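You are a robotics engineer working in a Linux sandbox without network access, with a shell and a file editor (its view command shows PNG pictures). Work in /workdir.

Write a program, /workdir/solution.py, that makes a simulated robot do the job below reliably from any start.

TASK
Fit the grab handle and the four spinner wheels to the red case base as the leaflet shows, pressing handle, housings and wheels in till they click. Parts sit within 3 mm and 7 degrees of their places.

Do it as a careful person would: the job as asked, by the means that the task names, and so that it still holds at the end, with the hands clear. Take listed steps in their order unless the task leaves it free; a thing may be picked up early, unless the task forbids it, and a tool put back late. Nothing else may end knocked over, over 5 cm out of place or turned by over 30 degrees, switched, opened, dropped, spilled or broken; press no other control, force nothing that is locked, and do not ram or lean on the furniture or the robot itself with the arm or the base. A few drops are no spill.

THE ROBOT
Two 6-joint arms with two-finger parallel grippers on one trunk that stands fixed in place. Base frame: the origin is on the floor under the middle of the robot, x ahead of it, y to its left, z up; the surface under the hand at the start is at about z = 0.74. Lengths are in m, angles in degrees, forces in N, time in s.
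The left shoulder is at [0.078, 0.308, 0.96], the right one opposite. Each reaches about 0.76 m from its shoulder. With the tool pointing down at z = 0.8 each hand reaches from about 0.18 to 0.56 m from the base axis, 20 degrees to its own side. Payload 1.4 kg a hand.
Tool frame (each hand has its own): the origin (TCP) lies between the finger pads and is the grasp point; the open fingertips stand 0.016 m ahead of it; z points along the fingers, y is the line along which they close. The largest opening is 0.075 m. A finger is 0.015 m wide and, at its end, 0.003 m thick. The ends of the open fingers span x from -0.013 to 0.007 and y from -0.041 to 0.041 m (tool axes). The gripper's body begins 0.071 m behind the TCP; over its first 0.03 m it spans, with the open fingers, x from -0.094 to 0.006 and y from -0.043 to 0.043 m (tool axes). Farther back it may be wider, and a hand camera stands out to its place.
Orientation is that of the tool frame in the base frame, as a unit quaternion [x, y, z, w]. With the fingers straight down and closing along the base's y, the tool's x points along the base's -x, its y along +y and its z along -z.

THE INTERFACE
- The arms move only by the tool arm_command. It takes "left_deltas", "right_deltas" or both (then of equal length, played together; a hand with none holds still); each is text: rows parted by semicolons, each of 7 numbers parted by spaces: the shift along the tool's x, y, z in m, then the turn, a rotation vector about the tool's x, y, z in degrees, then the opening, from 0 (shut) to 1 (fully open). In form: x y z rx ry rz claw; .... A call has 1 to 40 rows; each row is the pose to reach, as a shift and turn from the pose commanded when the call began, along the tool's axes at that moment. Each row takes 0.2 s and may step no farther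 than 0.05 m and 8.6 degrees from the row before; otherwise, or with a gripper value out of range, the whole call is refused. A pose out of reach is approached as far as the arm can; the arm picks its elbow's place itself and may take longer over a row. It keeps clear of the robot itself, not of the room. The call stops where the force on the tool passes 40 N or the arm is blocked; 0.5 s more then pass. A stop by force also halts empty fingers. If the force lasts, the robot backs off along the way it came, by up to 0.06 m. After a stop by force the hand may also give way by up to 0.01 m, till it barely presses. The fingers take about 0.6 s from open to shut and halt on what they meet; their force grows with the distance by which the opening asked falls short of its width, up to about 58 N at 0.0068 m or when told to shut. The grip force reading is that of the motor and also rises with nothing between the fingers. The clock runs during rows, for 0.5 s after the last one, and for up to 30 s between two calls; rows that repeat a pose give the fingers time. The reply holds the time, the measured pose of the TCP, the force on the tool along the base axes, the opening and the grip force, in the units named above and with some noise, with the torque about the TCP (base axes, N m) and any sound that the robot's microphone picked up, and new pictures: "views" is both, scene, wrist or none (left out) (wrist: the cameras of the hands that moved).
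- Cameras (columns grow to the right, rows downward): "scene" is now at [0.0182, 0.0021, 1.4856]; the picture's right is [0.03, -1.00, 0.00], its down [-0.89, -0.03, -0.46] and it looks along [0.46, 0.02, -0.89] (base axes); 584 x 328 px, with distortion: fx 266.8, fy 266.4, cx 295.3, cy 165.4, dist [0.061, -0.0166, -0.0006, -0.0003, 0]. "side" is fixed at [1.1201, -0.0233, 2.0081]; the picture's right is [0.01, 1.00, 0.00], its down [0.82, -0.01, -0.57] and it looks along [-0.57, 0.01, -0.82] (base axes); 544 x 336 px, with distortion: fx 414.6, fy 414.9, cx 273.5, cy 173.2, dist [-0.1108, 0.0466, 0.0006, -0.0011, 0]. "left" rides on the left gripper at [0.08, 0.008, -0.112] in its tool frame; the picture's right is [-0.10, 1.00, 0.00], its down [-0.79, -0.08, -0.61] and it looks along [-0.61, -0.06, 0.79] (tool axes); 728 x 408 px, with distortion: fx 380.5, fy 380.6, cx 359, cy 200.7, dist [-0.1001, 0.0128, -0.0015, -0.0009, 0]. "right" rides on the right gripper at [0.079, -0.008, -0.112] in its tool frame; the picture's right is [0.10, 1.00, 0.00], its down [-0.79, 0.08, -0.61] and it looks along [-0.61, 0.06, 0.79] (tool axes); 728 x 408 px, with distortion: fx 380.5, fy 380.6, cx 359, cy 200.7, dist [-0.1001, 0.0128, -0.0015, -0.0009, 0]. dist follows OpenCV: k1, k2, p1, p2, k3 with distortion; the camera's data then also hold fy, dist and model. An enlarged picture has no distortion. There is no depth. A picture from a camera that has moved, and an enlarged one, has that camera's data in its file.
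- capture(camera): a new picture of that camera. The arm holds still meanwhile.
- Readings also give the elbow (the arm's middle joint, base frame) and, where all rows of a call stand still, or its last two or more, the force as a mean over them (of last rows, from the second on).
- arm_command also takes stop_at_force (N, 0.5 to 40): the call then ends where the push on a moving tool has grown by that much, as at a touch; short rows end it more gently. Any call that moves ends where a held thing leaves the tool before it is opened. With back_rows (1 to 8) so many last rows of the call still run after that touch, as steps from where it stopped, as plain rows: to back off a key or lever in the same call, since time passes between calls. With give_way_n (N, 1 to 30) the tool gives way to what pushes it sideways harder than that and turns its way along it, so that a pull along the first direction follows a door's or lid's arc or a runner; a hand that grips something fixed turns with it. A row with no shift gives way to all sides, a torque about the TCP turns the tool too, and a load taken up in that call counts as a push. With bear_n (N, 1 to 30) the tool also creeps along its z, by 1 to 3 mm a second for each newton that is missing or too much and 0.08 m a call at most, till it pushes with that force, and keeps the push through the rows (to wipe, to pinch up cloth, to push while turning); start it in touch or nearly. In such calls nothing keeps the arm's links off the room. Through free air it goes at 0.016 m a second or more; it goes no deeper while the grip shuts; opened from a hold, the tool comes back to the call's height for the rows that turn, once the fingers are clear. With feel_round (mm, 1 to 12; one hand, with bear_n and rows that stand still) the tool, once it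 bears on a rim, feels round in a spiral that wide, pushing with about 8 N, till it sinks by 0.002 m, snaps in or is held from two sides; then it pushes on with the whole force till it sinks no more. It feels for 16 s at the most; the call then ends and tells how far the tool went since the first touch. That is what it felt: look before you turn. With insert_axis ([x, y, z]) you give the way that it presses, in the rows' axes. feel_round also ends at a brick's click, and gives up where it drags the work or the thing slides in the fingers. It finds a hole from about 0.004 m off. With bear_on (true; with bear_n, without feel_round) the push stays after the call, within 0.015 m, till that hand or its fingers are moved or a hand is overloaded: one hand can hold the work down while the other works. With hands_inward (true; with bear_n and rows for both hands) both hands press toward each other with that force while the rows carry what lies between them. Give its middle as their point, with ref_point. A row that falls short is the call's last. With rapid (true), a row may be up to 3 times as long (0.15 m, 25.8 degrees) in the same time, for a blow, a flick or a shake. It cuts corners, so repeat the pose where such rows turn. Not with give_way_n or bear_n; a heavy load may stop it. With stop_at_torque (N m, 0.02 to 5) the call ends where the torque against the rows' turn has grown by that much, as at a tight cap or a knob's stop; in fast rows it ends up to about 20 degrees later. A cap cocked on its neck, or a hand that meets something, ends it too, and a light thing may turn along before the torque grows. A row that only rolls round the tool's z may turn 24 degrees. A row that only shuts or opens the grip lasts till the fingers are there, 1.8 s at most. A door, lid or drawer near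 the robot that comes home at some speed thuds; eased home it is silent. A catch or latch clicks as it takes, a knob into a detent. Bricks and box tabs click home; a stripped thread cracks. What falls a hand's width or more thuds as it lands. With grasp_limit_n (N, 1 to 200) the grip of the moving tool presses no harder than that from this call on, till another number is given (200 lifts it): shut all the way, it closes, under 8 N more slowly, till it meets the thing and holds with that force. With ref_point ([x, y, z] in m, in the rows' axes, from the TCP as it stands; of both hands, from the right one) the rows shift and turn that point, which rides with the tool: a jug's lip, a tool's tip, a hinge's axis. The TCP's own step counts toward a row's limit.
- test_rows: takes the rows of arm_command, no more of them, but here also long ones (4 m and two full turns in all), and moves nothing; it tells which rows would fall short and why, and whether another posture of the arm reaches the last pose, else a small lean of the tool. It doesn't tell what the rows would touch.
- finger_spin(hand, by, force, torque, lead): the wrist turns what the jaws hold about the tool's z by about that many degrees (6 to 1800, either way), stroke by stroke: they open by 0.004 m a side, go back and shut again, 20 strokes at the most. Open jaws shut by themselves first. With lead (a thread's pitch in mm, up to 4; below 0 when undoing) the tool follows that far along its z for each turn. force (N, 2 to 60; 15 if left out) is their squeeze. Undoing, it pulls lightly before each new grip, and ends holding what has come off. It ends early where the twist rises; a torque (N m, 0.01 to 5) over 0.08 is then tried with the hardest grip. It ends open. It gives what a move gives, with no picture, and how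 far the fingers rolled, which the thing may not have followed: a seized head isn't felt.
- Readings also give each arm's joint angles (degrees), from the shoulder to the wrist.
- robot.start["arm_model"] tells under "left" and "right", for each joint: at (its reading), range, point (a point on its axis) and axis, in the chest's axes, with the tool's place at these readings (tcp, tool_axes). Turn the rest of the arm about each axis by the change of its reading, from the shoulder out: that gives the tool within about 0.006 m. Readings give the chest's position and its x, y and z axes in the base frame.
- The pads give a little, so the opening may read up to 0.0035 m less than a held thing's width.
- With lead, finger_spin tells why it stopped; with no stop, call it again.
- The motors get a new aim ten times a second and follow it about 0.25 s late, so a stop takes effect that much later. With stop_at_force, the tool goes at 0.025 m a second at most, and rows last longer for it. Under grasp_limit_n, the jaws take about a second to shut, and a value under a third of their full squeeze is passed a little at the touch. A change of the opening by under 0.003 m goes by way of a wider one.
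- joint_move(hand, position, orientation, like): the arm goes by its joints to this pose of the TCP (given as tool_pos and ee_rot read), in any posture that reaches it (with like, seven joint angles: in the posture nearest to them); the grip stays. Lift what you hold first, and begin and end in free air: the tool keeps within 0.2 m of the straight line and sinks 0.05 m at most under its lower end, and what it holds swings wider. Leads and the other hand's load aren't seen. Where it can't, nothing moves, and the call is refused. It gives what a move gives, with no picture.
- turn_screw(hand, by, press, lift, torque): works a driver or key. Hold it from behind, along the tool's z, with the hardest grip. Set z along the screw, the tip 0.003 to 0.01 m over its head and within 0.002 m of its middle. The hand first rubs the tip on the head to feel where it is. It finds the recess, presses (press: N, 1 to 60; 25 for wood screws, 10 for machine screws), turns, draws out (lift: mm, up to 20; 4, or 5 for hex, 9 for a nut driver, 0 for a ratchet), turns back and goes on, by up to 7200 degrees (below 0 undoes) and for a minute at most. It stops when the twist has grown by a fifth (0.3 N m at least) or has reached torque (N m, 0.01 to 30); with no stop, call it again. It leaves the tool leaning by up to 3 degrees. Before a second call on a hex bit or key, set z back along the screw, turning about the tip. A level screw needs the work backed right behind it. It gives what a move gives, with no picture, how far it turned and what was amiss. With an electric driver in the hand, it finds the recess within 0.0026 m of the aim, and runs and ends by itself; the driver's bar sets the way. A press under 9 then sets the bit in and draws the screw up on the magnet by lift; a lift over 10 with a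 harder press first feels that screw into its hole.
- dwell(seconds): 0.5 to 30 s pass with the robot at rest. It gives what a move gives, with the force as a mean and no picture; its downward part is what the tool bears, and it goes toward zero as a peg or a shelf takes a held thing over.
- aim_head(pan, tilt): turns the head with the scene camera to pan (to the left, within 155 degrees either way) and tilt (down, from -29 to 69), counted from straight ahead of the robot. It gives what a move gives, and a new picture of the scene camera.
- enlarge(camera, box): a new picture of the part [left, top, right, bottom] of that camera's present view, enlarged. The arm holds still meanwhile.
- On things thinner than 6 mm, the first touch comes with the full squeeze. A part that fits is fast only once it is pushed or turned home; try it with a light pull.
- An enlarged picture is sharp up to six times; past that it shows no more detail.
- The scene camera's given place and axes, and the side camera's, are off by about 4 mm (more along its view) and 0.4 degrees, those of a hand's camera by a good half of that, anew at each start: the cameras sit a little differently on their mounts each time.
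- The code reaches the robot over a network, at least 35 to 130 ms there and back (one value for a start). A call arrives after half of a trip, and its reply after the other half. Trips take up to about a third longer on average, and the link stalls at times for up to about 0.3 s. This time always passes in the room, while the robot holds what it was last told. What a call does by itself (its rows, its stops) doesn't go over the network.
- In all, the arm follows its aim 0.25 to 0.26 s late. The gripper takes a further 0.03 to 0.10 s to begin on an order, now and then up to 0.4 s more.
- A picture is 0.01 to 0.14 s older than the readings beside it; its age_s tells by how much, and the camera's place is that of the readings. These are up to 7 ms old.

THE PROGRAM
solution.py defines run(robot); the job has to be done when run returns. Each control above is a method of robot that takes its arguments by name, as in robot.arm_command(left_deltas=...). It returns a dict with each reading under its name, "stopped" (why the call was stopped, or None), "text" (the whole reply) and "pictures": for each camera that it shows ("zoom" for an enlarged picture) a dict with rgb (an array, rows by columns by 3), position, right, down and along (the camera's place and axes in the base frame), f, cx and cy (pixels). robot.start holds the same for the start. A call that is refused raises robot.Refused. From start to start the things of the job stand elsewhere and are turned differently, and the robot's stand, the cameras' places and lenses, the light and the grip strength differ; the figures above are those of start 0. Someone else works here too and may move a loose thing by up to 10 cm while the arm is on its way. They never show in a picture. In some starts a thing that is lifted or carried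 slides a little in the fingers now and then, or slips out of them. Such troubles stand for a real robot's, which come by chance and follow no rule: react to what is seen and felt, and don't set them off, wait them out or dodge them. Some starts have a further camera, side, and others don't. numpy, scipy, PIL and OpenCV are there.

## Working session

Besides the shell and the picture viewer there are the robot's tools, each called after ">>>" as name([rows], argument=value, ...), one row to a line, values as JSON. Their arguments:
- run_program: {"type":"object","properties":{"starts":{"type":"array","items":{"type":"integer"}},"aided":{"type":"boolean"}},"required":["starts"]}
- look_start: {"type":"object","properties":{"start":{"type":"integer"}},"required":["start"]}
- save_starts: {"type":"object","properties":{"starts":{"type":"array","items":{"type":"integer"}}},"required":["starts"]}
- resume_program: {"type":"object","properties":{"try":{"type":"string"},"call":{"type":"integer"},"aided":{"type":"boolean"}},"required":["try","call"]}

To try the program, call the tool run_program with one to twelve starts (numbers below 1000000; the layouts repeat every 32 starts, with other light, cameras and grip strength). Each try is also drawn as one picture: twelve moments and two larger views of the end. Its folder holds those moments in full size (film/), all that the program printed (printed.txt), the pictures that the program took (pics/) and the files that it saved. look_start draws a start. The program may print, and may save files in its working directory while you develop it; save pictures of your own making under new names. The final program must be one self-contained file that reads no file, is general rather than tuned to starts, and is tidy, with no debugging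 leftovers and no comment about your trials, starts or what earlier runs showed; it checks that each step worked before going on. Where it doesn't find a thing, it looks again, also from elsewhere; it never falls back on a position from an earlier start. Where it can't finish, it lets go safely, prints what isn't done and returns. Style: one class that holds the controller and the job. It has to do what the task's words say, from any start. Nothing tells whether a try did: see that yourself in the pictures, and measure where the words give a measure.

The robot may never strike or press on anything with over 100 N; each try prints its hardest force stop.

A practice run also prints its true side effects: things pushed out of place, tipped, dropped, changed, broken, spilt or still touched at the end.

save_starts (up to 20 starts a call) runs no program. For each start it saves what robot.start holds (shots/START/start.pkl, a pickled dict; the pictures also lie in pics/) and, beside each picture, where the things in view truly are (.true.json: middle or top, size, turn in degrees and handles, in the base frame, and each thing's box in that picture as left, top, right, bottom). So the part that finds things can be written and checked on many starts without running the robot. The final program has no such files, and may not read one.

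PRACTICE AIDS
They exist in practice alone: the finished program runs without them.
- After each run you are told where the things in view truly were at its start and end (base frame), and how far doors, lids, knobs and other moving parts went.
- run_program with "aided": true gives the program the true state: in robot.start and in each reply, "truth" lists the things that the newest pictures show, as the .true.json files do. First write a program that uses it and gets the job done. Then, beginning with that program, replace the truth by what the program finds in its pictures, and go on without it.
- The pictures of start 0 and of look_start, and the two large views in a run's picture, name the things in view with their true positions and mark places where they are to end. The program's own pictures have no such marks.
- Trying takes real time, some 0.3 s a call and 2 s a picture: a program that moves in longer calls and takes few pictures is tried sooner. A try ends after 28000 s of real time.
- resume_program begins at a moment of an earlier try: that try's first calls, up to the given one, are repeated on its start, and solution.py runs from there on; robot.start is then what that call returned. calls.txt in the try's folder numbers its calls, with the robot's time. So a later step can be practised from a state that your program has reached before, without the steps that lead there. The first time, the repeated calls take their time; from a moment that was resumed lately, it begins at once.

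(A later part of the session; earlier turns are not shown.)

View /workdir/runs/036_start25/film.png

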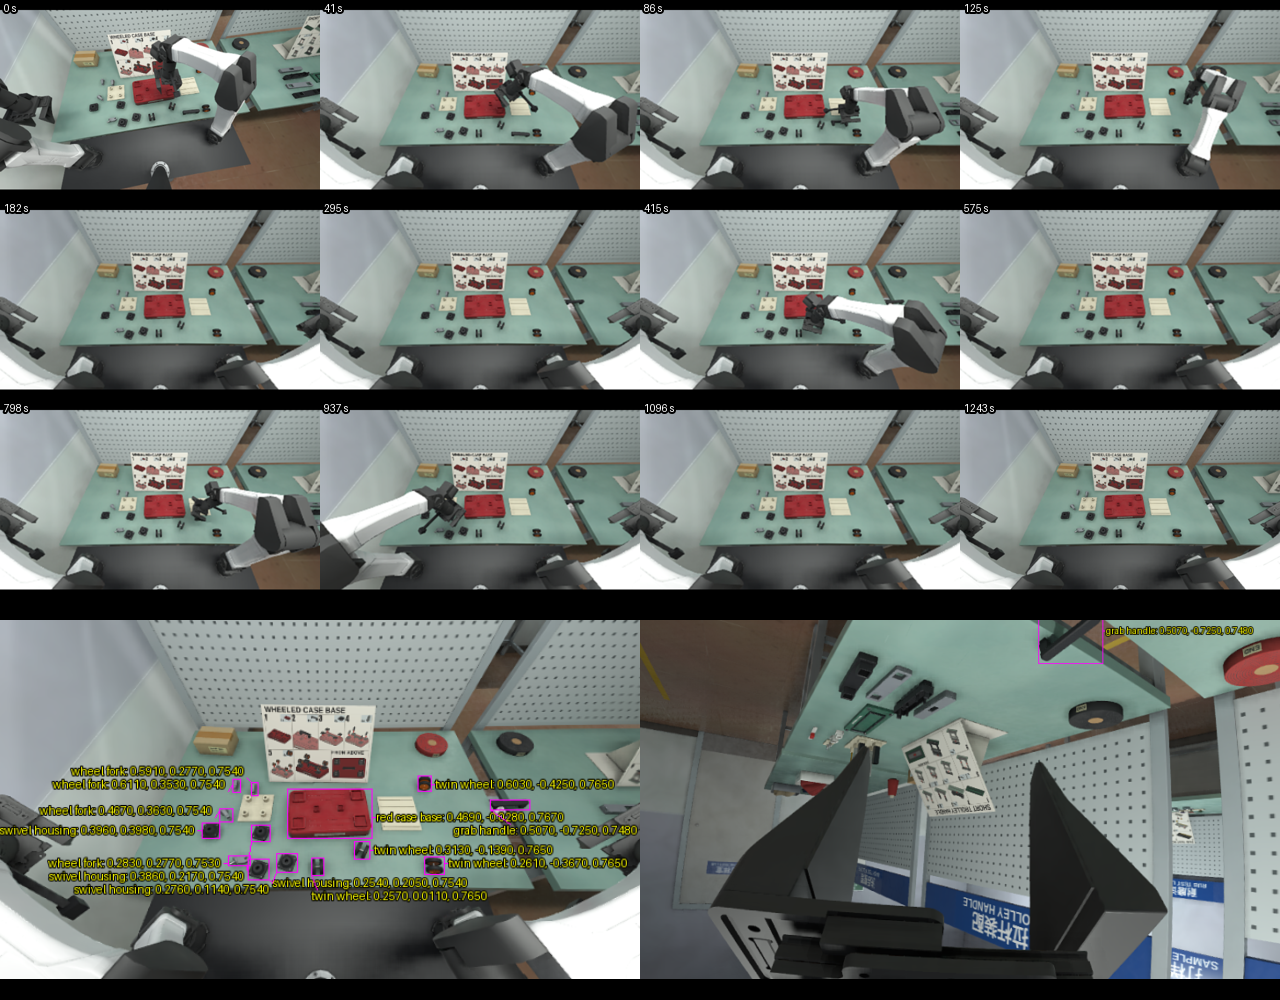

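```bash
cd /workdir; ls; wc -l src/*.py; ls runs | tail -20
```

```text
dev
pics
runs
shots
solution.py
src
start0
   177 src/a_geometry.py
   133 src/b_shapes.py
   120 src/c_things.py
   135 src/d_edges.py
   251 src/e_finding.py
   290 src/f_planning.py
   995 src/g_control.py
  2101 total
034_start28
034_start29
034_start30
034_start31
035_start25
035_start29
035_start31
035_start57
035_start58
035_start59
035_start60
035_start63
036_start15
036_start25
036_start26
036_start29
036_start31
036_start50
036_start52
036_start58
```

```bash
cd /workdir; cat src/f_planning.py
```

```text
# ---------------------------------------------------------------- room for the hand

CELL = 2.5 * MM
MAP_CORNER, MAP_CELLS = np.array([0.1, -0.75]), np.array([330, 600])
MAP_X, MAP_Y = MAP_CORNER[:, None, None] + CELL * (np.indices(MAP_CELLS) + 0.5)
MAP_PLACES = np.dstack([MAP_X, MAP_Y, np.full(MAP_CELLS, TABLE_Z)])
FROM_SHOULDER = np.hypot(MAP_X - 0.06, abs(MAP_Y) - 0.3)
LEVELS = np.r_[np.arange(0, 56), np.arange(56, 160, 5)]
BACK_OFF, HOVER = 0.025, 0.05
PARKED = {hand: np.radians([60 * side, -35, 110, 60, 0, 0]) for hand, side in SIDE.items()}


def hand_points(side):
    """Rows of place, radius and the way that the point goes with the opening; for the fingers and for the body."""
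    depths, back, front, thick = np.transpose(FINGER)
    rungs = np.r_[16, 12, np.arange(6.6, -50, -7)]
    rim = [(np.interp(z, depths, edge), z) for edge in (back, front) for z in rungs] + [(1.5, 16)]
    fingers = [(x, way * (1 + share * (np.interp(z, depths, thick) + LEAST_PLAY / MM - 1)), z, 0, way)
               for (x, z), share, way in product(rim, (0, 0.5, 1), (1, -1))]
    across = np.linspace(-94, 8, 7)
    rail = [(x, y, z, 0, 0) for x, y, z in product(across, np.linspace(-43, 43, 6), (-71, -101))
            if z == -71 or abs(y) == 43 or x in (-94, 8)]
    slides = [(x + 3, way * y, -58, 0, way) for x, y, way in product(across, (4, 30), (1, -1))]
    camera = [(x, side * y, z, 0, 0) for x, y, z in product((74, 89, 104), (-6, 22), (-138, -122, -106))]
    round_parts = [(x, 8 * side, -128, 10, 0) for x in (10, 30, 50)] + [(-44, 0, z, 31, 0) for z in (-110, -135)]
    return [np.array(rows) * (MM, MM, MM, MM, 1) for rows in (fingers, rail + slides + camera + round_parts)]


HAND_POINTS = {hand: hand_points(side) for hand, side in SIDE.items()}
GRIPPER_BODY = np.array(list(product((-94, 6), (-43, 43), (-71, -101)))) * MM
LINE_OF_SIGHT = np.linspace((25, 0, -20), (70, 0, -95), 7) * MM


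def hand_spheres(hand, q, widths, root=np.eye(4)):
    """Where the fingers' points are, where the spheres of hand and forearm are, and their radii."""
    T, places, axes = arm_chain(hand, q)
    T = root @ T
    half_opening = (widths / 2 * T[:, :3, 1].T).T[:, None]
    fingers, body = (apply(T, rows[:, :3]) + half_opening * rows[:, 4:] for rows in HAND_POINTS[hand])
    arm = np.stack([places[4], places[4] + 0.072 * axes[4], *np.linspace(places[3], places[2], 5)], axis=1)
    return fingers, np.hstack([body, apply(root, arm)]), np.r_[HAND_POINTS[hand][1][:, 3], 0.042, 0.04, [0.048] * 5]


def cells_of(points):
    return tuple(np.moveaxis(np.clip(((points[..., :2] - MAP_CORNER) / CELL).astype(int), 0, MAP_CELLS - 1), -1, 0))


def arm_mask(view, hand, q):
    """The pixels of a view that an arm may cover."""
    fingers, spheres, radii = hand_spheres(hand, q[None], np.array([FULL_OPENING]))
    T, places, _ = arm_chain(hand, q)
    body = spheres[0, radii < 0.04]
    ahead = apply(inv(T), body)[:, 0] > 0.009
    cube = 0.04 * np.array(list(product((-1, 1), repeat=3)))
    limbs = [np.vstack([a + cube, b + cube]) for a, b in zip(places[1:], places[2:])]
    outlines = [pixels_of(view, points) for points in (fingers[0], body[ahead], body[~ahead], *limbs)]
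    return widened(filled(outlines, view.size), 25)


def table_map(view):
    """Which cells are table, and heights that are safe to assume for what a survey hasn't accounted for."""
    pixels = np.rint(pixels_of(view, MAP_PLACES)).astype(int)
    column, row = np.moveaxis(np.clip(pixels, 0, view.size - 1), -1, 0)
    table = view.table[row, column] & (pixels[..., 0] == column) & (pixels[..., 1] == row)
    strange = opened(~view.shown & ~view.veiled & ~widened(~view.table, 25), 11)
    before_table = np.maximum.accumulate(table[::-1], axis=0)[::-1]
    heights = np.where(before_table, 0.1 * (table & strange[row, column]), 0.39)
    heights = np.where(FROM_SHOULDER < 0.36, np.minimum(heights, 0.1), heights)
    heights[np.all(np.abs(MAP_PLACES[..., :2]) < PLATE_CORNER[:2] + 10 * MM, axis=2)] = PLATE_CORNER[2] - TABLE_Z
    return table, np.float32(heights)


def relief(heights, things):
    """A map of heights over the table with things (kind and pose) added."""
    heights = heights.copy()
    for kind, T in things:
        points = apply(T, kind.points)
        np.maximum.at(heights, cells_of(points), points[:, 2] - TABLE_Z)
    return cv2.morphologyEx(heights, cv2.MORPH_CLOSE, np.ones((3, 3), np.uint8))


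def distance_field(heights):
    """For each level over each cell, the distance to the nearest thing that stands on the table."""
    field = np.empty((len(LEVELS), *MAP_CELLS), np.float32)
    across, up = np.full(MAP_CELLS, 999, np.float32), np.zeros(MAP_CELLS, np.float32)
    for k, (level, step) in enumerate(zip(LEVELS, np.diff(LEVELS, prepend=0))):
        flat = np.minimum(cv2.distanceTransform(np.uint8(heights <= (level + 0.1) * CELL), cv2.DIST_L2, 3), 999)
        up += step
        slant = cv2.magnitude(across, up)
        nearer = flat <= slant
        np.copyto(across, flat, where=nearer)
        np.copyto(up, 0, where=nearer)
        field[k] = np.minimum(flat, slant) * CELL
    return field


def clearance(field, points):
    level = np.searchsorted(LEVELS, np.maximum(points[..., 2] - TABLE_Z, 0) / CELL, 'right') - 1
    return field[(level, *cells_of(points))]


def posture(room, hand, T):
    return joints_for(hand, inv(room.roots[hand]) @ T)


def hand_room(room, hand, q, widths):
    """The fingers' clearances, their height over the table, and the least clearance of all else."""
    fingers, spheres, radii = hand_spheres(hand, q, widths, room.roots[hand])
    body = np.minimum(clearance(room.field, spheres), spheres[..., 2] - TABLE_Z) - radii
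    return clearance(room.field, fingers), fingers[..., 2].min(axis=1) - TABLE_Z, body.min(axis=1)


def plate_gap(room, hand, q):
    """How far the robot takes the gripper's body to be from its mounting plate. It won't go nearer than 30 mm."""
    corners = apply(tool_pose(hand, q - room.offsets[hand]), GRIPPER_BODY)
    return norm(np.maximum(np.abs(corners) - PLATE_CORNER, 0), axis=2).min(axis=1)


def stance_risks(room, hand, poses, widths):
    """How risky it is to bring the tool to each pose and away again; infinite where it can't be done."""
    risks = np.full(len(poses), np.inf)
    tilt = np.arccos(np.clip(-poses[:, 2, 2], -1, 1))
    upright = np.flatnonzero((tilt < 80 * DEG) & (poses[:, 1, 3] * SIDE[hand] > -0.27) & (widths <= WIDEST_GRIP))
    for use in np.array_split(upright, len(upright) // 4000 + 1):
        back = backed(poses[use], BACK_OFF)
        q = posture(room, hand, np.array([poses[use], back, raised(poses[use], 0.035), raised(back, HOVER)]))
        slack = np.minimum(joint_room(q), 85 * DEG - np.abs(q[..., 4])).min(axis=0)
        elbow = q[:3, :, 2].min(axis=0)
        gap = plate_gap(room, hand, q[0])
        keep = (slack > 7 * DEG) & (elbow > STRETCHED + 2 * DEG) & (gap > 30 * MM)
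        use, slack, elbow, gap, q = use[keep], slack[keep], elbow[keep], gap[keep], q[:, keep]
        fingers, height, body = hand_room(room, hand, q[0], widths[use])
        fingers_back, _, body_back = hand_room(room, hand, q[1], widths[use])
        fingers, body = np.minimum(fingers, fingers_back), np.minimum(body, body_back)
        touching = np.sum(fingers == 0, axis=1)
        outlook = clearance(room.field, apply(poses[use], LINE_OF_SIGHT)).min(axis=1)
        risk = (5 * ramp(fingers.min(axis=1), 8 * MM, 0) ** 2 + 1.5 * touching + 8 * ramp(height, 4 * MM, -4 * MM) ** 2
                + 8 * ramp(body, 16 * MM, 0) ** 2 + 6 * ramp(gap, 38 * MM, 30 * MM) + 3 * ramp(outlook, 8 * MM, 0)
                + 5 * ramp(slack, 20 * DEG, 4 * DEG) ** 2 + 10 * ramp(elbow, 62 * DEG, STRETCHED) ** 2
                + (tilt[use] / (45 * DEG)) ** 2 + 8 * ramp(tilt[use], 57 * DEG, 80 * DEG))
        for mishap in room.mishaps:
            risk += 4 * np.exp(-np.sum(((poses[use] - mishap)[:, :3] / (0.6, 0.6, 0.6, 0.03)) ** 2, axis=(1, 2)))
        risks[use] = np.where((touching < 9) & (height > -4 * MM) & (body > 2 * MM), risk, np.inf)
    return risks


def route(room, hand, start, goal, width, load):
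    """Postures from start to goal: the shortest way by the joints that keeps hand and load (points) well clear.

    The way may rise first and come down last, and the arm may draw in to swing round.
    """
    best, least = None, np.inf
    for first, last, drawn_in in product((0, 0.04, 0.09, 0.16), (0, 0.04, 0.09, 0.16), (False, True)):
        stops = posture(room, hand, np.array([start, raised(start, first), raised(goal, last), goal]))
        swing = [np.r_[stop[0], PARKED[hand][1:]] for stop in stops[1:3] if drawn_in]
        stops = np.clip([*stops[:2], *swing, *stops[2:]], *JOINT_RANGE.T)
        q = paced(hand, stops[0], stops[np.r_[False, norm(np.diff(stops[:-1], axis=0), axis=1) > 1e-6, True]], 0.04)
        fine = paced(hand, stops[0], q, 0.015)
        fingers, height, body = hand_room(room, hand, fine, np.full(len(fine), width))
        carried = apply(room.roots[hand] @ tool_pose(hand, fine), load)
        carried = np.minimum(clearance(room.field, carried), carried[..., 2] - TABLE_Z)
        gaps = np.min([fingers.min(axis=1), height, body, carried.min(axis=1)], axis=0)
        cost = len(q) + 20 * np.sum(ramp(gaps, 0.035, 0) ** 3)
        if cost < least and gaps.min() >= min(4 * MM, gaps[0], gaps[-1]):
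            best, least = q, cost
    return best


def table_margin(table):
    return cv2.distanceTransform(np.uint8(table), cv2.DIST_L2, 3) * CELL


def best_spots(merit, count=12):
    """The places of the highest merit on a map, well apart."""
    spots = []
    while len(spots) < count and merit.max() > 0:
        spot = MAP_PLACES[np.unravel_index(merit.argmax(), merit.shape)]
        merit[np.hypot(MAP_X - spot[0], MAP_Y - spot[1]) < 0.1] = 0
        spots.append(spot)
    return np.reshape(spots, (-1, 3))


def free_spots(room):
    """Places on the table with room to set a part down."""
    gap = np.minimum(room.field[0], table_margin(room.table)) * ((MAP_X > 0.23) & (MAP_X < 0.6) & (abs(MAP_Y) < 0.48))
    return best_spots(np.where(gap > 0.042, np.minimum(gap, 0.075) - 0.04 * np.hypot(MAP_X - 0.36, MAP_Y), 0))


def search_spots(room, chance):
    """Places on the table to seek a lost part at: first where something unknown lies, then anywhere."""
    within_reach = room.table & (FROM_SHOULDER < 0.72)
    unknown = cv2.blur(np.float32(within_reach & (room.clutter > 0)), (17, 17))
    return best_spots(within_reach * (unknown + 0.1 * chance.random(MAP_CELLS)))


def free_shifts(room, kind, T, count=20):
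    """Shifts by which a part can slide toward open table without meeting anything or nearing the edge."""
    points = apply(T, kind.points[::25])
    steps = rz(AROUND)[:, None, :, 0] * np.arange(0, 0.245, 0.01)[:, None]
    middles = points.mean(axis=0) + steps
    touching = np.mean(clearance(room.field, points + steps[:, :, None]) < 2 * MM, axis=2)
    margin = table_margin(room.table)[cells_of(middles)]
    free = (touching < touching[0, 0] + 0.02) & (margin > min(margin[0, 0], 0.045) - 4 * MM)
    ends = np.minimum.accumulate(free, axis=1) & (np.arange(free.shape[1]) % 4 == 3)
    remoteness = np.hypot(middles[..., 0] - 0.4, middles[..., 1] / 2)
    merit = np.minimum(room.field[0][cells_of(middles)], 0.08) - 0.1 * remoteness
    return steps[ends][np.argsort(-merit[ends])[:count]]


# ---------------------------------------------------------------- choosing grips and stations

RELAY_RISK, PUSH_RISK, FAIR_RISK, HIGH_RISK = 3.0, 5.0, 6.0, 12.0
NO_PLAN = Record(risk=np.inf, way_in=np.inf)
MOST_SWIVEL = 35 * DEG
SKEWS = np.outer(np.radians([0, 20, -20, 35, -35, 50, -50, 62, -62]), Z_AXIS)
MOST_ODD_SKEW = np.radians([12, 12, 45])
FINGERTIPS, PUSH_OPENING = np.array([1.5, 0, 16]) * MM, 14 * MM
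LEANS = np.array([rz(way) @ ry(tilt * DEG) @ rz(roll) @ ry(np.pi)
                  for tilt in (0, 15, 30, 45, 57) for way in AROUND[::2 if tilt else 24] for roll in AROUND])


def risk_of(plan):
    return plan.risk


def weigh(room, hands, stations, grips):
    """The risk for each pose of a part, each hand and each grip."""
    poses, widths = (stations[:, None] @ grips.poses).reshape(-1, 4, 4), np.tile(grips.widths, len(stations))
    return np.stack([stance_risks(room, hand, poses, widths).reshape(len(stations), -1) for hand in hands], axis=1)


def least_risks(room, kind, poses):
    """The least risk of taking up a part, for each of some poses."""
    return np.min(weigh(room, SIDE, poses, kind.grips) + kind.grips.risks, axis=(1, 2))


def centre_of(kind, T):
    return apply(T, kind.points.mean(axis=0))


def pushing_stances(kind, T, way):
    """Tool poses with the fingertips just over the table and just behind a part that is to be pushed along a way."""
    points, rows = apply(T, kind.points), HAND_POINTS['left'][0]
    fingers = apply(pose(LEANS), rows[:, :3] + PUSH_OPENING / 2 * rows[:, 4:] * Y_AXIS - FINGERTIPS)
    height = points[:, 2].min() + 4 * MM - fingers[..., 2].min(axis=1)
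    front = np.where(fingers[..., 2] + height[:, None] < points[:, 2].max(), fingers @ way, 0).max(axis=1)
    behind = np.min((points - centre_of(kind, T)) @ way) - front - 6 * MM
    tips = centre_of(kind, T) * (1, 1, 0) + np.outer(behind, way) + np.outer(height, Z_AXIS)
    return pose(LEANS, tips - LEANS @ FINGERTIPS)


def hovering(stance):
    """Where the tool waits over a stance; lower if the camera is underneath, so that the part stays in its view."""
    return raised(backed(stance, BACK_OFF), HOVER * (1 + 0.5 * min(stance[2, 0], 0)))


def askew(poses, widths, skew):
    """Tool poses turned about their pads by a rotation vector (robot's axes), and the widths to open for.

    Fingers that shut from there turn the part on the table, till they hold it much as the grip was meant to.
    """
    wider = (widths + 22 * MM * np.sin(norm(skew))) / np.cos(norm(skew))
    return turned_about(poses, (poses @ PADS)[..., :3, 3], turn(skew)), wider


def by_sort(risks, grips):
    return np.minimum.reduceat(risks, np.flatnonzero(np.diff(grips.sorts, prepend=-1)), axis=-1)


def plan_ahead(room, grips, stations):
    """Fills in the risk that is still to come once a part rests at each station.

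    Gives, for each hand and grip, the risk to come once the part is held that way.
    """
    risks = by_sort(weigh(room, SIDE, np.array([station.pose for station in stations]), grips), grips)
    final = np.array([station.final for station in stations])
    toll = np.array([station.toll for station in stations])
    onward = np.where(final, toll, np.inf)
    for _ in range(4):
        held = (risks + onward[:, None, None]).min(axis=0)
        onward = toll + np.where(final, 0, (risks + by_sort(grips.risks, grips) + held).min(axis=(1, 2)))
    for station, risk in zip(stations, onward):
        station.onward = risk
    return held[:, grips.sorts]


def table_stations(kind, spots):
    """Ways to set a part down between two grips."""
    return [Record(pose=shifted(rest, spot), seat=None, final=False, toll=RELAY_RISK + 1.5 * min(k, 2))
            for k, rests in enumerate(kind.rests[:3]) for rest in rests[::2] for spot in spots]
```

```bash
cd /workdir; sed -n 1,520p src/g_control.py
```

```text
# ---------------------------------------------------------------- the controller and the job

HEAD_AIM, HEAD_FIELD = np.array([0.0, 56.0]), np.array([-1, -0.31, 0.9, 0.45])
WRIST_BOX = [100, 0, 620, 292]
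WRIST_CAMERA = {hand: pose(rz((90 + 5.62 * side) * DEG) @ rx(-37.74 * DEG), (0.08, 0.008 * side, -0.112))
                for hand, side in SIDE.items()}
STIFFNESS = np.array([80, 80, 80, 10, 10, 10.0])
FRICTION_LAG = np.radians([0.3, 0.7, 0.45, 0.45, 0.45, 0.45])
STICK_SLIP = np.radians([0.15, 0.2, 0.25, 0.13, 0.12, 0.1])

# The filter's state has rows of six: the base's twist, then for each arm its joints' offsets, gains and play,
# the twists of its root and its camera, and a drift of the tool that fades as the arm moves on.
ARM_ROWS = {'left': slice(1, 7), 'right': slice(7, 13)}
ARM_SCATTER = np.array([[2 * DEG] * 6, [0.012] * 6, np.radians([0.2, 0.03, 0.03, 0.03, 0.1, 0.1]),
                        [7 * MM] * 3 + [0.6 * DEG] * 3, [2 * MM, 2 * MM, 3.5 * MM] + [0.25 * DEG] * 3,
                        [0.8 * MM] * 3 + [0.2 * DEG] * 3])
MID_JOINTS = np.radians([0, 25, 90, 55, 0, 0])
MID_TABLE = pose(p=(0.4, 0, 0.8))

BASE_OUTLOOKS = ((-40, 0, 0.36), (0, 20, 0.3), (-75, 10, 0.3), (-20, 5, 0.3), (-55, 20, 0.33), (10, 0, 0.33))
SWINGS = np.radians(np.arange(-105, 106, 15))
MOST_MOVES, MOST_SETBACKS_IN_A_ROW = 110, 14


def require(condition, trouble):
    """Breaks off the present move; the job goes on from a new survey."""
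    if not condition:
        raise RuntimeError(trouble)


def looking_at(hand, target, yaw, tilt, distance):
    """The tool pose that has a target in the middle of the wrist view; yaw counts toward the hand's own side."""
    R, mount = rz(yaw * SIDE[hand] * DEG) @ ry(np.pi - tilt * DEG), WRIST_CAMERA[hand]
    return pose(R, target - R @ apply(mount, distance * rx(14 * DEG)[:, 2]))


class Assembler:
    def __init__(self, robot):
        self.robot = robot
        self.troubles = (RuntimeError, ValueError, robot.Refused)
        self.reading = robot.start
        self.aim = {hand: self.joints(hand) for hand in SIDE}
        self.opening = {hand: FULL_OPENING for hand in SIDE}
        self.lag = {hand: np.array([-FRICTION_LAG, FRICTION_LAG]) for hand in SIDE}
        self.state = np.zeros((13, 6))
        self.cover = np.diag(np.vstack([np.zeros(6), ARM_SCATTER, ARM_SCATTER]).ravel() ** 2)
        self.last_look = dict(self.aim)
        self.head_aim, self.tiles = None, []
        self.base_origin = None
        self.label = 0.0
        self.things = []
        self.clicks = np.zeros(len(STACK_PLACES), int)
        self.swivels = np.zeros(len(STACK_PLACES))
        self.held = None
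        self.stance = None
        self.rescues = 8
        self.setbacks = 0
        self.chance = np.random.default_rng(0)
        self.maps = {}
        self.room = Record(field=None, roots=None, offsets=None, table=None, clutter=None, mishaps=[])

    # ------------------------------------------------------------ readings and the arms' true places

    def call(self, control, **arguments):
        reply = getattr(self.robot, control)(**arguments)
        if 'left_tool_pos' in reply:
            self.reading = reply
        self.count_clicks(str(reply.get('heard')))
        return reply

    def count_clicks(self, heard):
        """Books catches that snap in or pop out to the stack that a hand is nearest to."""
        snaps, pops = heard.count('snap'), heard.count('pop')
        if (snaps or pops) and self.base_origin is not None:
            stack = stack_of(min((inv(self.base()) @ self.tool(hand) for hand in SIDE), key=lambda T: norm(T[:3, 3])))
            self.clicks[stack] = max(self.clicks[stack] + snaps - pops, 0)
            if snaps and self.held:
                self.held.fast_on = self.held.item.kind.seats[stack % self.held.item.kind.count]

    def joints(self, hand):
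        """The joint readings, sharpened by the finer reading of the tool's place."""
        a, side = self.reading[hand + '_joint angles'], SIDE[hand]
        q = np.radians([-side * a[0], a[1], a[3], a[4], side * (a[5] - 90), -side * a[6]])
        J, miss = jacobian(hand, q, np.zeros(3))[:3], self.reading[hand + '_tool_pos'] - tool_pose(hand, q)[:3, 3]
        return q + J.T @ np.linalg.solve(J @ J.T + 0.002 * np.eye(3), miss)

    def links(self, hand, state=None):
        """The joint readings, less the play that each joint has taken up on its last way."""
        q, play = self.joints(hand), (self.state if state is None else state)[ARM_ROWS[hand]][2]
        return q - play * np.tanh((self.aim[hand] - q) / (0.15 * DEG))

    def tool(self, hand, state=None):
        offset, gain, *_, drift = (self.state if state is None else state)[ARM_ROWS[hand]]
        q = self.links(hand, state)
        return nudge(self.root(hand, state) @ tool_pose(hand, q + offset + gain * (q - MID_JOINTS)), drift)

    def root(self, hand, state=None):
        return nudge(MID_TABLE, (self.state if state is None else state)[ARM_ROWS[hand]][3]) @ inv(MID_TABLE)

    def mount(self, hand, state=None):
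        return nudge(WRIST_CAMERA[hand], (self.state if state is None else state)[ARM_ROWS[hand]][4])

    def camera(self, hand, state=None):
        return self.tool(hand, state) @ self.mount(hand, state)

    def base(self, state=None):
        return nudge(self.base_origin, (self.state if state is None else state)[0])

    def readings_at(self, hand, q):
        """What the joints read, play aside, when they truly stand at some angles."""
        offset, gain = self.state[ARM_ROWS[hand]][:2]
        return (q - offset + gain * MID_JOINTS) / (1 + gain)

    def solve(self, hand, T):
        """The joint readings at which the tool truly stands at T."""
        drift = nudge(np.eye(4), self.state[ARM_ROWS[hand]][5])
        return self.readings_at(hand, joints_for(hand, inv(self.root(hand)) @ T @ inv(drift)))

    # ------------------------------------------------------------ moving

    def send(self, hand, aims):
        """Commands a row of joint aims."""
        while len(aims):
            twists = twist_to(tool_pose(hand, self.aim[hand]), tool_pose(hand, aims[:40]))
            twists = twists[np.maximum.accumulate(norm(twists[:, 3:], axis=1)) < 150 * DEG]
            rows = np.c_[twists[:, :3], twists[:, 3:] / DEG, np.full(len(twists), self.opening[hand] / FULL_OPENING)]
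            text = ';'.join(' '.join(f'{value:.6f}' for value in row) for row in rows)
            reply = self.call('arm_command', views='none', **{hand + '_deltas': text})
            stop = 'out of reach' if 'out of reach' in reply['text'] else reply['stopped']
            self.aim[hand], aims = self.joints(hand) if stop else aims[len(rows) - 1], aims[len(rows):]
            require(not stop, f'the {hand} arm stopped: {stop}')

    def fix_aim(self, hand):
        """Makes the commanded pose known again, by commanding the present one. Only in free air."""
        T = tool_pose(hand, self.joints(hand))
        with suppress(self.robot.Refused):
            q = self.joints(hand)
            self.call('joint_move', hand=hand, position=T[:3, 3].tolist(), like=self.reading[hand + '_joint angles'],
                      orientation=Rotation.from_matrix(T[:3, :3]).as_quat().tolist())
            self.aim[hand] = q

    def follow(self, hand, goals):
        """Leads the joints through goals, making up for their friction and play; a joint with no way to go rests."""
        leads = self.lag[hand] + np.outer((-1, 1), self.state[ARM_ROWS[hand]][2])
        first = at = self.links(hand)
        aim, aims, way = self.aim[hand], [], np.zeros(6)
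        for goal in np.clip(goals, *(JOINT_RANGE + (2 * DEG, -2 * DEG)).T):
            goes = np.abs(goal - at) > 0.04 * DEG
            way = np.where(goes, np.sign(goal - at), way)
            aim, at = np.where(goes, goal + np.where(way > 0, leads[1], leads[0]), aim), np.where(goes, goal, at)
            aims.append(aim)
        self.send(hand, paced(hand, self.aim[hand], aims))
        lag = self.aim[hand] - self.joints(hand)
        learnt = ((at - first) * way > 1.5 * DEG) & (np.abs(lag) < 3 * FRICTION_LAG)
        self.lag[hand] += 0.25 * (learnt & (way == [[-1], [1]])) * (lag - self.lag[hand])

    def glide(self, hand, *poses, pace=0.015):
        """Moves the tool in straight lines through some poses."""
        steps = [straight_line(A, B, pace) for A, B in zip([self.tool(hand), *poses], poses)]
        self.follow(hand, self.solve(hand, np.vstack(steps)))

    def travel(self, hand, goal):
        """Moves the tool to a pose by the joints, over whatever is in the way."""
        load = apply(self.held.grip, self.held.item.kind.points[::60]) if self.holds(hand) else np.zeros((1, 3))
        way = route(self.map_room(), hand, self.tool(hand), goal, self.reading[hand + '_width'], load)
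        require(way is not None, f'no free way for the {hand} arm')
        self.follow(hand, self.readings_at(hand, way))

    def set_opening(self, hand, opening):
        self.opening[hand] = min(opening, FULL_OPENING)
        self.send(hand, self.aim[hand][None])

    def trim(self, hand, T, point, slack, tries=4):
        """Small steps of as few joints as will do, till a point of the tool is as near its goal as slack allows.

        slack is the covariance of the errors that may stay, in the robot's axes. Gives the error in those terms.
        """
        weight, last = np.linalg.cholesky(inv(slack)).T, np.inf
        for attempt in range(tries + 1):
            now = self.tool(hand)
            error = weight @ np.r_[apply(T, point) - apply(now, point), rotvec(T[:3, :3] @ now[:3, :3].T)]
            J = weight @ jacobian(hand, self.joints(hand), point)
            steps = [use * (np.linalg.pinv(J * use) @ error) for use in product((0, 1), repeat=6)]
            step = min(steps, key=lambda s: np.sum((error - J @ s) ** 2) + np.sum((J * STICK_SLIP * (s != 0)) ** 2))
            blocked = norm(error) > max(3, 0.75 * last) and last > 3
            if norm(error) < 1 or attempt == tries or blocked or not step.any():
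                return norm(error)
            last = norm(error)
            self.follow(hand, (self.links(hand) + step)[None])

    def press(self, hand, point, force):
        """Aims the soft joints so that a point of the tool bears down with a force."""
        q = self.joints(hand)
        bend = -force * jacobian(hand, q, point)[2] / STIFFNESS
        aim = q + bend + np.tanh(bend / FRICTION_LAG) * FRICTION_LAG
        self.send(hand, np.vstack([joint_line(hand, self.aim[hand], aim, 0.01), aim]))

    def ease(self, hand):
        """Takes the strain off the joints; a stop on the way does that too."""
        with suppress(RuntimeError):
            self.send(hand, joint_line(hand, self.aim[hand], self.joints(hand), 0.015))

    # ------------------------------------------------------------ seeing with a hand's camera

    def wrist_view(self, hand):
        view = make_view(self.call('enlarge', camera=hand, box=WRIST_BOX)['pictures']['zoom'])
        q = self.joints(hand)
        kept = 0.97 * np.exp(-norm(q - self.last_look[hand]) / (25 * DEG))
        self.last_look[hand] = q
        drift = np.arange(6) + 6 * (ARM_ROWS[hand].stop - 1)
        self.state.ravel()[drift] *= kept
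        self.cover[drift] *= kept
        self.cover[:, drift] *= kept
        self.cover[drift, drift] += (1 - kept ** 2) * ARM_SCATTER[5] ** 2
        view.hand, view.pose = hand, self.camera(hand)
        view.fingers = finger_shape(self.reading[hand + '_width'], pad=1.0)
        view.screens = [apply(inv(self.mount(hand)), view.fingers.faces)]
        return view

    def forecast(self, predict):
        """A pose that depends on the filter's state, its derivative and its covariance."""
        T = predict(self.state)
        steps = 1e-5 * np.eye(self.state.size).reshape(-1, *self.state.shape)
        J = 1e5 * twist_to(T, np.array([predict(self.state + step) for step in steps])).T
        return T, J, J @ self.cover @ J.T + spread(0.1 * MM, 0.03 * DEG)

    def learn(self, view, shape, predict, least, guesses=1):
        """Fits a shape about where the filter expects it in a view; updates the filter if the fit has that support."""
        before = self.state
        T, J, cover = self.forecast(predict)
        for twist in [np.zeros(6), *np.random.default_rng(0).multivariate_normal(np.zeros(6), 2 * cover, guesses - 1)]:
            found = fit_shape(view, shape, nudge(T, twist), cover, view.screens, passes=4)
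            if found.support >= least:
                break
        else:
            return False
        for _ in range(2):
            gain = self.cover @ J.T @ inv(cover)
            self.state = before + (gain @ (twist_to(T, found.pose) + J @ (self.state - before).ravel())).reshape(-1, 6)
            T, J, cover = self.forecast(predict)
        gain = self.cover @ J.T @ inv(cover)
        self.cover = self.cover - gain @ (cover - inv(inv(cover) + found.information)) @ gain.T
        view.pose = self.camera(view.hand)
        return True

    def see_fingers(self, view):
        bare = Record(**{**vars(view), 'screens': []})
        return self.learn(bare, finger_shape(self.reading[view.hand + '_width']),
                          lambda state: inv(self.mount(view.hand, state)), 0.5)

    def loosen_base(self, shift):
        self.cover[:6, :6] += np.diag([shift, shift, 0, 0, 0, shift / 0.2]) ** 2

    def work(self, leaving=None):
        """The shape of the base with the parts on it, or with all but one."""
        parts = [moved(item.kind.shape, self.seat_of(item)) for item in self.seated() if item is not leaving]
        return solid(BASE.shape, *parts)

    def see_base(self, view, guesses=1):
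        return self.learn(view, self.work(), lambda state: inv(self.camera(view.hand, state)) @ self.base(state),
                          0.38, guesses)

    def see_held(self, view):
        """Measures how the held part sits in the fingers, between which it may have slid or swung."""
        shape, mount = self.held.item.kind.shape, self.mount(view.hand)
        screens = [*view.screens, apply(inv(view.pose) @ self.base(), self.work().faces)]

        def fit(grip, shift, swing, passes):
            cover = spread((shift, 0.6 * shift, shift), (1.5 * DEG, swing, 1.5 * DEG), inv(grip) @ PADS)
            return fit_shape(view, shape, inv(mount) @ grip, cover, screens, passes)
        found = fit(self.held.grip, 1.2 * MM, 2 * DEG, 4)
        swung, twisted = (PADS @ pose(turns) @ inv(PADS) @ self.held.grip for turns in (ry(SWINGS), rz(SWINGS / 2)))
        rolled = (swung[2:-2, None] @ pose(rz(AROUND[::2]))).reshape(-1, 4, 4)
        for grips in (swung, twisted, rolled)[:2 + (self.held.item.kind is FORK)]:
            if found.support < 0.85 * max(self.held.support, 0.45):
                best = max((fit(grip, 4 * MM, 8 * DEG, 3) for grip in grips), key=lambda other: other.support)
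                best = fit(mount @ best.pose, 1.2 * MM, 2 * DEG, 4)
                found = best if best.support > 1.12 * found.support else found
        self.held.support = found.support * (found.support > 0.33)
        if self.held.support:
            self.held.grip = mount @ found.pose
            view.screens = [*view.screens, apply(found.pose, shape.faces)]

    def see_steady(self, hand):
        """A view in which the held part sits much as it did before."""
        view, before = self.wrist_view(hand), self.held.grip
        self.see_held(view)
        slid, name = twist_to(before, self.held.grip), self.held.item.kind.name
        require(self.held.support, f'can\'t make out the {name} in the hand')
        require(norm(slid[:3]) < 7 * MM and norm(slid[3:]) < 10 * DEG, f'the {name} slid in the fingers')
        return view

    def see_work(self, hand):
        """One look at the held part and the base together. From some sides the base is out of the picture."""
        view = self.see_steady(hand)
        self.loosen_base(0.2 * MM)
        if len(edge_samples(view, self.work(), inv(view.pose) @ self.base(), view.screens).edge) > 90:
            self.find_base(view)

    def find_base(self, view):
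        """Fits the base; if need be, with more doubt about the arm's joints and the base's place."""
        offsets = np.arange(6) + 6 * ARM_ROWS[view.hand].start
        for doubt in (1, 2):
            if self.see_base(view):
                return
            self.cover[offsets, offsets] += (0.4 * doubt * DEG) ** 2
            self.loosen_base(3 * doubt * MM)
        require(self.see_base(view, 8), 'the base isn\'t where it was')

    def see_part(self, view, item, T, cover):
        """The pose of a part that should be near T, and the support for it."""
        others = [apply(inv(view.pose) @ self.place(other), other.kind.shape.faces) for other in self.things
                  if other is not item and other.kind is not LEAFLET]
        found = fit_shape(view, item.kind.shape, inv(view.pose) @ T, cover, [*view.screens, *others], passes=4)
        return Record(pose=view.pose @ found.pose, support=found.support)

    # ------------------------------------------------------------ what is where

    def seated(self, stack=None):
        """The parts on the base, or on one of its stacks, from the bottom up."""
        parts = [item for item in self.things if item.seat is not None and stack in (None, stack_of(item.seat))]
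        return sorted(parts, key=lambda item: item.seat[2, 3])

    def loose(self):
        return [item for item in self.things if item.kind in PARTS and item.seat is None]

    def swivel_of(self, item):
        return self.swivels[stack_of(item.seat)] * (item.kind in SWIVELLING)

    def seat_of(self, item):
        return swivelled(item.seat, self.swivel_of(item))

    def note_swivel(self, item, yaw):
        if item.kind in SWIVELLING:
            self.swivels[stack_of(item.seat)] = (yaw + np.pi) % (2 * np.pi) - np.pi

    def place(self, item):
        return item.pose if item.seat is None else self.base() @ self.seat_of(item)

    def placed(self, wanted=lambda item: True):
        """The kinds and poses of all things, or of some."""
        return [(item.kind, self.place(item)) for item in self.things if wanted(item)]

    def clicks_owed(self, stack):
        return sum(item.kind.clicks for item in self.seated(stack)) - self.clicks[stack]

    def fitted(self, item):
        """Whether a part needs no more work. The top part of a stack answers for those under it."""
        if item.seat is None:
            return False
        stack = stack_of(item.seat)
        home = self.clicks_owed(stack) <= 0 and abs(self.swivel_of(item)) < 4 * DEG
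        return home or item is not self.seated(stack)[-1]

    def left_to_fit(self, kind):
        return kind.count - sum(item.kind is kind and self.fitted(item) for item in self.things)

    def missing(self, kind):
        items = self.things + ([self.held.item] if self.held else [])
        return kind.count - sum(item.kind is kind for item in items)

    def forget(self, item):
        self.things = [other for other in self.things if other is not item]

    def holds(self, hand):
        return self.held is not None and self.held.hand == hand

    # ------------------------------------------------------------ surveying the table

    def park(self, hand):
        if self.room.field is None:
            self.follow(hand, joint_line(hand, self.joints(hand), PARKED[hand], 0.04))
        elif self.holds(hand):
            self.travel(hand, pose(ry(np.pi), (0.34, 0.36 * SIDE[hand], 0.89)))
        elif norm(self.joints(hand) - PARKED[hand]) > 12 * DEG:
            self.travel(hand, tool_pose(hand, PARKED[hand]))
            self.fix_aim(hand)

    def head_view(self):
        """The table as the head sees it; from another angle each time while the base is lost."""
        aim = HEAD_AIM + (self.chance.uniform((-15, -6), (15, 6)) if self.tiles and self.missing(BASE) else 0)
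        if not np.array_equal(aim, self.head_aim):
            picture = self.call('aim_head', pan=float(aim[0]), tilt=float(aim[1]))['pictures']['scene']
            self.head_aim, self.tiles = aim, tiles_of(picture, HEAD_FIELD)
        pictures = [self.call('enlarge', camera='scene', box=box)['pictures']['zoom'] for box in self.tiles]
        view = make_view(joined(pictures, HEAD_FIELD))
        prepare_search(view, np.any([arm_mask(view, hand, self.joints(hand)) for hand in SIDE], axis=0))
        return view

    def level_under(self, point):
        """The height of what a part at a point rests on."""
        return TABLE_Z + max((item.kind.top for item in self.things if covers(item, point)), default=0)

    def level_at(self, view, pixel):
        """The height of what a part that shows at a pixel rests on: the table, if it can be there."""
        level = self.level_under(ground(view, pixel, TABLE_Z + 17 * MM))
        return self.level_under(ground(view, pixel, level + 12 * MM))

    def track(self, view, kinds):
        """Checks that the loose things of some kinds are still in their places, and looks for those that aren't."""
        for item in [item for item in self.things if item.kind in kinds and item.seat is None]:
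            fit = examine(view, item.kind, item.pose)
            if fit.quality > max(0.2, 0.7 * item.quality) and fit.in_sight > 0.5:
                level = self.level_under(apply(item.pose, item.kind.middle)) if item.kind in PARTS else TABLE_Z
                item.pose, item.quality = set_down(view, item.kind, fit.pose, level), fit.quality
            elif fit.in_sight > 0.5:
                self.forget(item)
                continue
            account_for(view, item.kind, item.pose)
        self.find(view, kinds)

    def find(self, view, kinds):
        wanted = [kind for kind in kinds for _ in range(self.missing(kind))]
        for fit in search(view, wanted, self.level_at if kinds[0] in PARTS else lambda *_: TABLE_Z):
            self.things.append(Record(kind=fit.kind, pose=fit.pose, quality=fit.quality, seat=None))

    def shows_seated(self, view, base, item, swivels):
        """Whether the head's view shows a part on its seat at one of some swivels; the base's pose is the view's."""
        screens, fits = [apply(base, self.work(leaving=item).faces)], []
        for swivel in swivels if item.kind in SWIVELLING else [0]:
            T = swivelled(item.seat, swivel)
            cover = level_spread(T, 0.7 * MM, 1.5 * MM, 1 * DEG, 4 * DEG)
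            found = fit_shape(view, item.kind.shape, base @ T, cover, screens)
            fits.append((found.support, swivel + yaw_between(T, inv(base) @ found.pose)))
        support, swivel = max(fits)
        if support > 0.28 and abs(swivel - self.swivel_of(item)) > (4.5 if item.kind is WHEEL else 9) * DEG:
            self.note_swivel(item, swivel)
        return support > 0.28

    def audit(self, view):
        """Checks that the top part of each stack is still there, and whether a missing part sits on it."""
        cover = resting_spread(BASE, self.base_origin)
        base = fit_shape(view, self.work(), inv(view.pose) @ self.base_origin, cover, view.screens)
        for stack, kinds in enumerate(STACK_KINDS):
            column = pixels_of(view, apply(self.base_origin, STACK_PLACES[stack] + np.outer((0, 0.07), Z_AXIS)))
            if base.support < 0.28 or view.veiled[widened(filled([column], view.size), 41)].any():
                continue
            parts, shows = self.seated(stack), partial(self.shows_seated, view, base.pose)
            if parts and not (shows(parts[-1], [self.swivel_of(parts[-1])]) or shows(parts[-1], AROUND)):
                self.forget(parts[-1])
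            elif len(parts) < len(kinds) and self.missing(kinds[len(parts)]):
                seat = kinds[len(parts)].seats[stack % 4]
                item = Record(kind=kinds[len(parts)], pose=self.base() @ seat, quality=0.0, seat=seat)
                if shows(item, AROUND):
                    self.things.append(item)

    def note_base(self):
        """Takes the base's place from the survey, keeping its front and what the filter has learnt."""
        require(not self.missing(BASE), 'can\'t find the base')
        T = next(item.pose for item in self.things if item.kind is BASE)
        T = pose(rz(np.arctan2(T[1, 0], T[0, 0])), (*T[:2, 3], TABLE_Z))
        if self.base_origin is None:
            self.base_origin = T
        T = T @ pose(rz(np.pi * (T[:3, 0] @ self.base_origin[:3, 0] < 0)))
        moved_by = norm(twist_to(self.base_origin, T) * (1, 1, 1, 0.2, 0.2, 0.2))
        if moved_by > 2 * MM:
            self.base_origin = T
            self.loosen_base(min(moved_by, 3 * MM))

    def survey(self):
        for hand in SIDE:
            self.park(hand)
        view = self.head_view()
        if self.seated():
            self.audit(view)
        bare = view.screens
        for item in self.seated():
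            T = self.base_origin @ self.seat_of(item)
            account_for(view, item.kind, T)
            view.screens = [*view.screens, apply(inv(view.pose) @ T, item.kind.shape.faces)]
        self.track(view, [BASE])
        self.note_base()
        view.screens = [*bare, view.screens[-1]]
        for kinds in ([LEAFLET], STANDS, [HANDLE, HOUSING, WHEEL], [FORK]):
            self.track(view, kinds)
        self.room.table, self.room.clutter = table_map(view)
        self.maps = {}
        self.map_room()
        return view

    def room_with(self, things):
        return Record(**{**vars(self.room), 'field': distance_field(relief(self.room.clutter, things))})

    def map_room(self, leaving=None):
        """Works out the clearances for the things as they stand, or as if one of them weren't there."""
        things = self.placed(lambda item: item is not leaving)
        key = b''.join(T.tobytes() for _, T in things)
        if key not in self.maps:
            self.maps = dict([*self.maps.items()][-1:]) | {key: self.room_with(things).field}
        self.room.field, self.room.roots = self.maps[key], {hand: self.root(hand) for hand in SIDE}
        self.room.offsets = {hand: self.state[ARM_ROWS[hand]][0] for hand in SIDE}
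        return self.room

    def look_from(self, hand, target, outlooks):
        """Takes a wrist view of a target from the first outlook (yaw, tilt, distance) with room and a clear sight."""
        poses = np.array([looking_at(hand, target, *outlook) for outlook in outlooks])
        free = stance_risks(self.room, hand, poses, np.full(len(poses), WIDEST_GRIP)) < 3
        sights = np.linspace(target, (poses @ WRIST_CAMERA[hand])[:, :3, 3], 40)[6:]
        if free.any():
            clear = clearance(self.room.field, sights).min(axis=0) > 8 * MM
            self.travel(hand, poses[np.argmax(free * (1 + clear))])
            return self.wrist_view(hand)

    def calibrate(self, hand):
        """Looks at the base from several sides, to learn the arm's errors and which side the label is on."""
        seen = 0
        for yaw, tilt, distance in BASE_OUTLOOKS:
            outlooks = [(yaw, tilt + more, distance * share) for more in (0, 10, 20) for share in (1, 0.9)]
            view = self.look_from(hand, self.base()[:3, 3] + (0, 0.05 * SIDE[hand], 0.05), outlooks)
            if view and not seen:
                self.see_fingers(view)
            if view and self.see_base(view, 20):
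                self.label += label_vote(view, self.base())
                seen += 1
            if seen == 3:
                return self.park(hand)
        require(seen > 1, f'the {hand} hand\'s camera can\'t make out the base')

    def face_label(self):
        """Turns the base's axes so that its label faces -y."""
```

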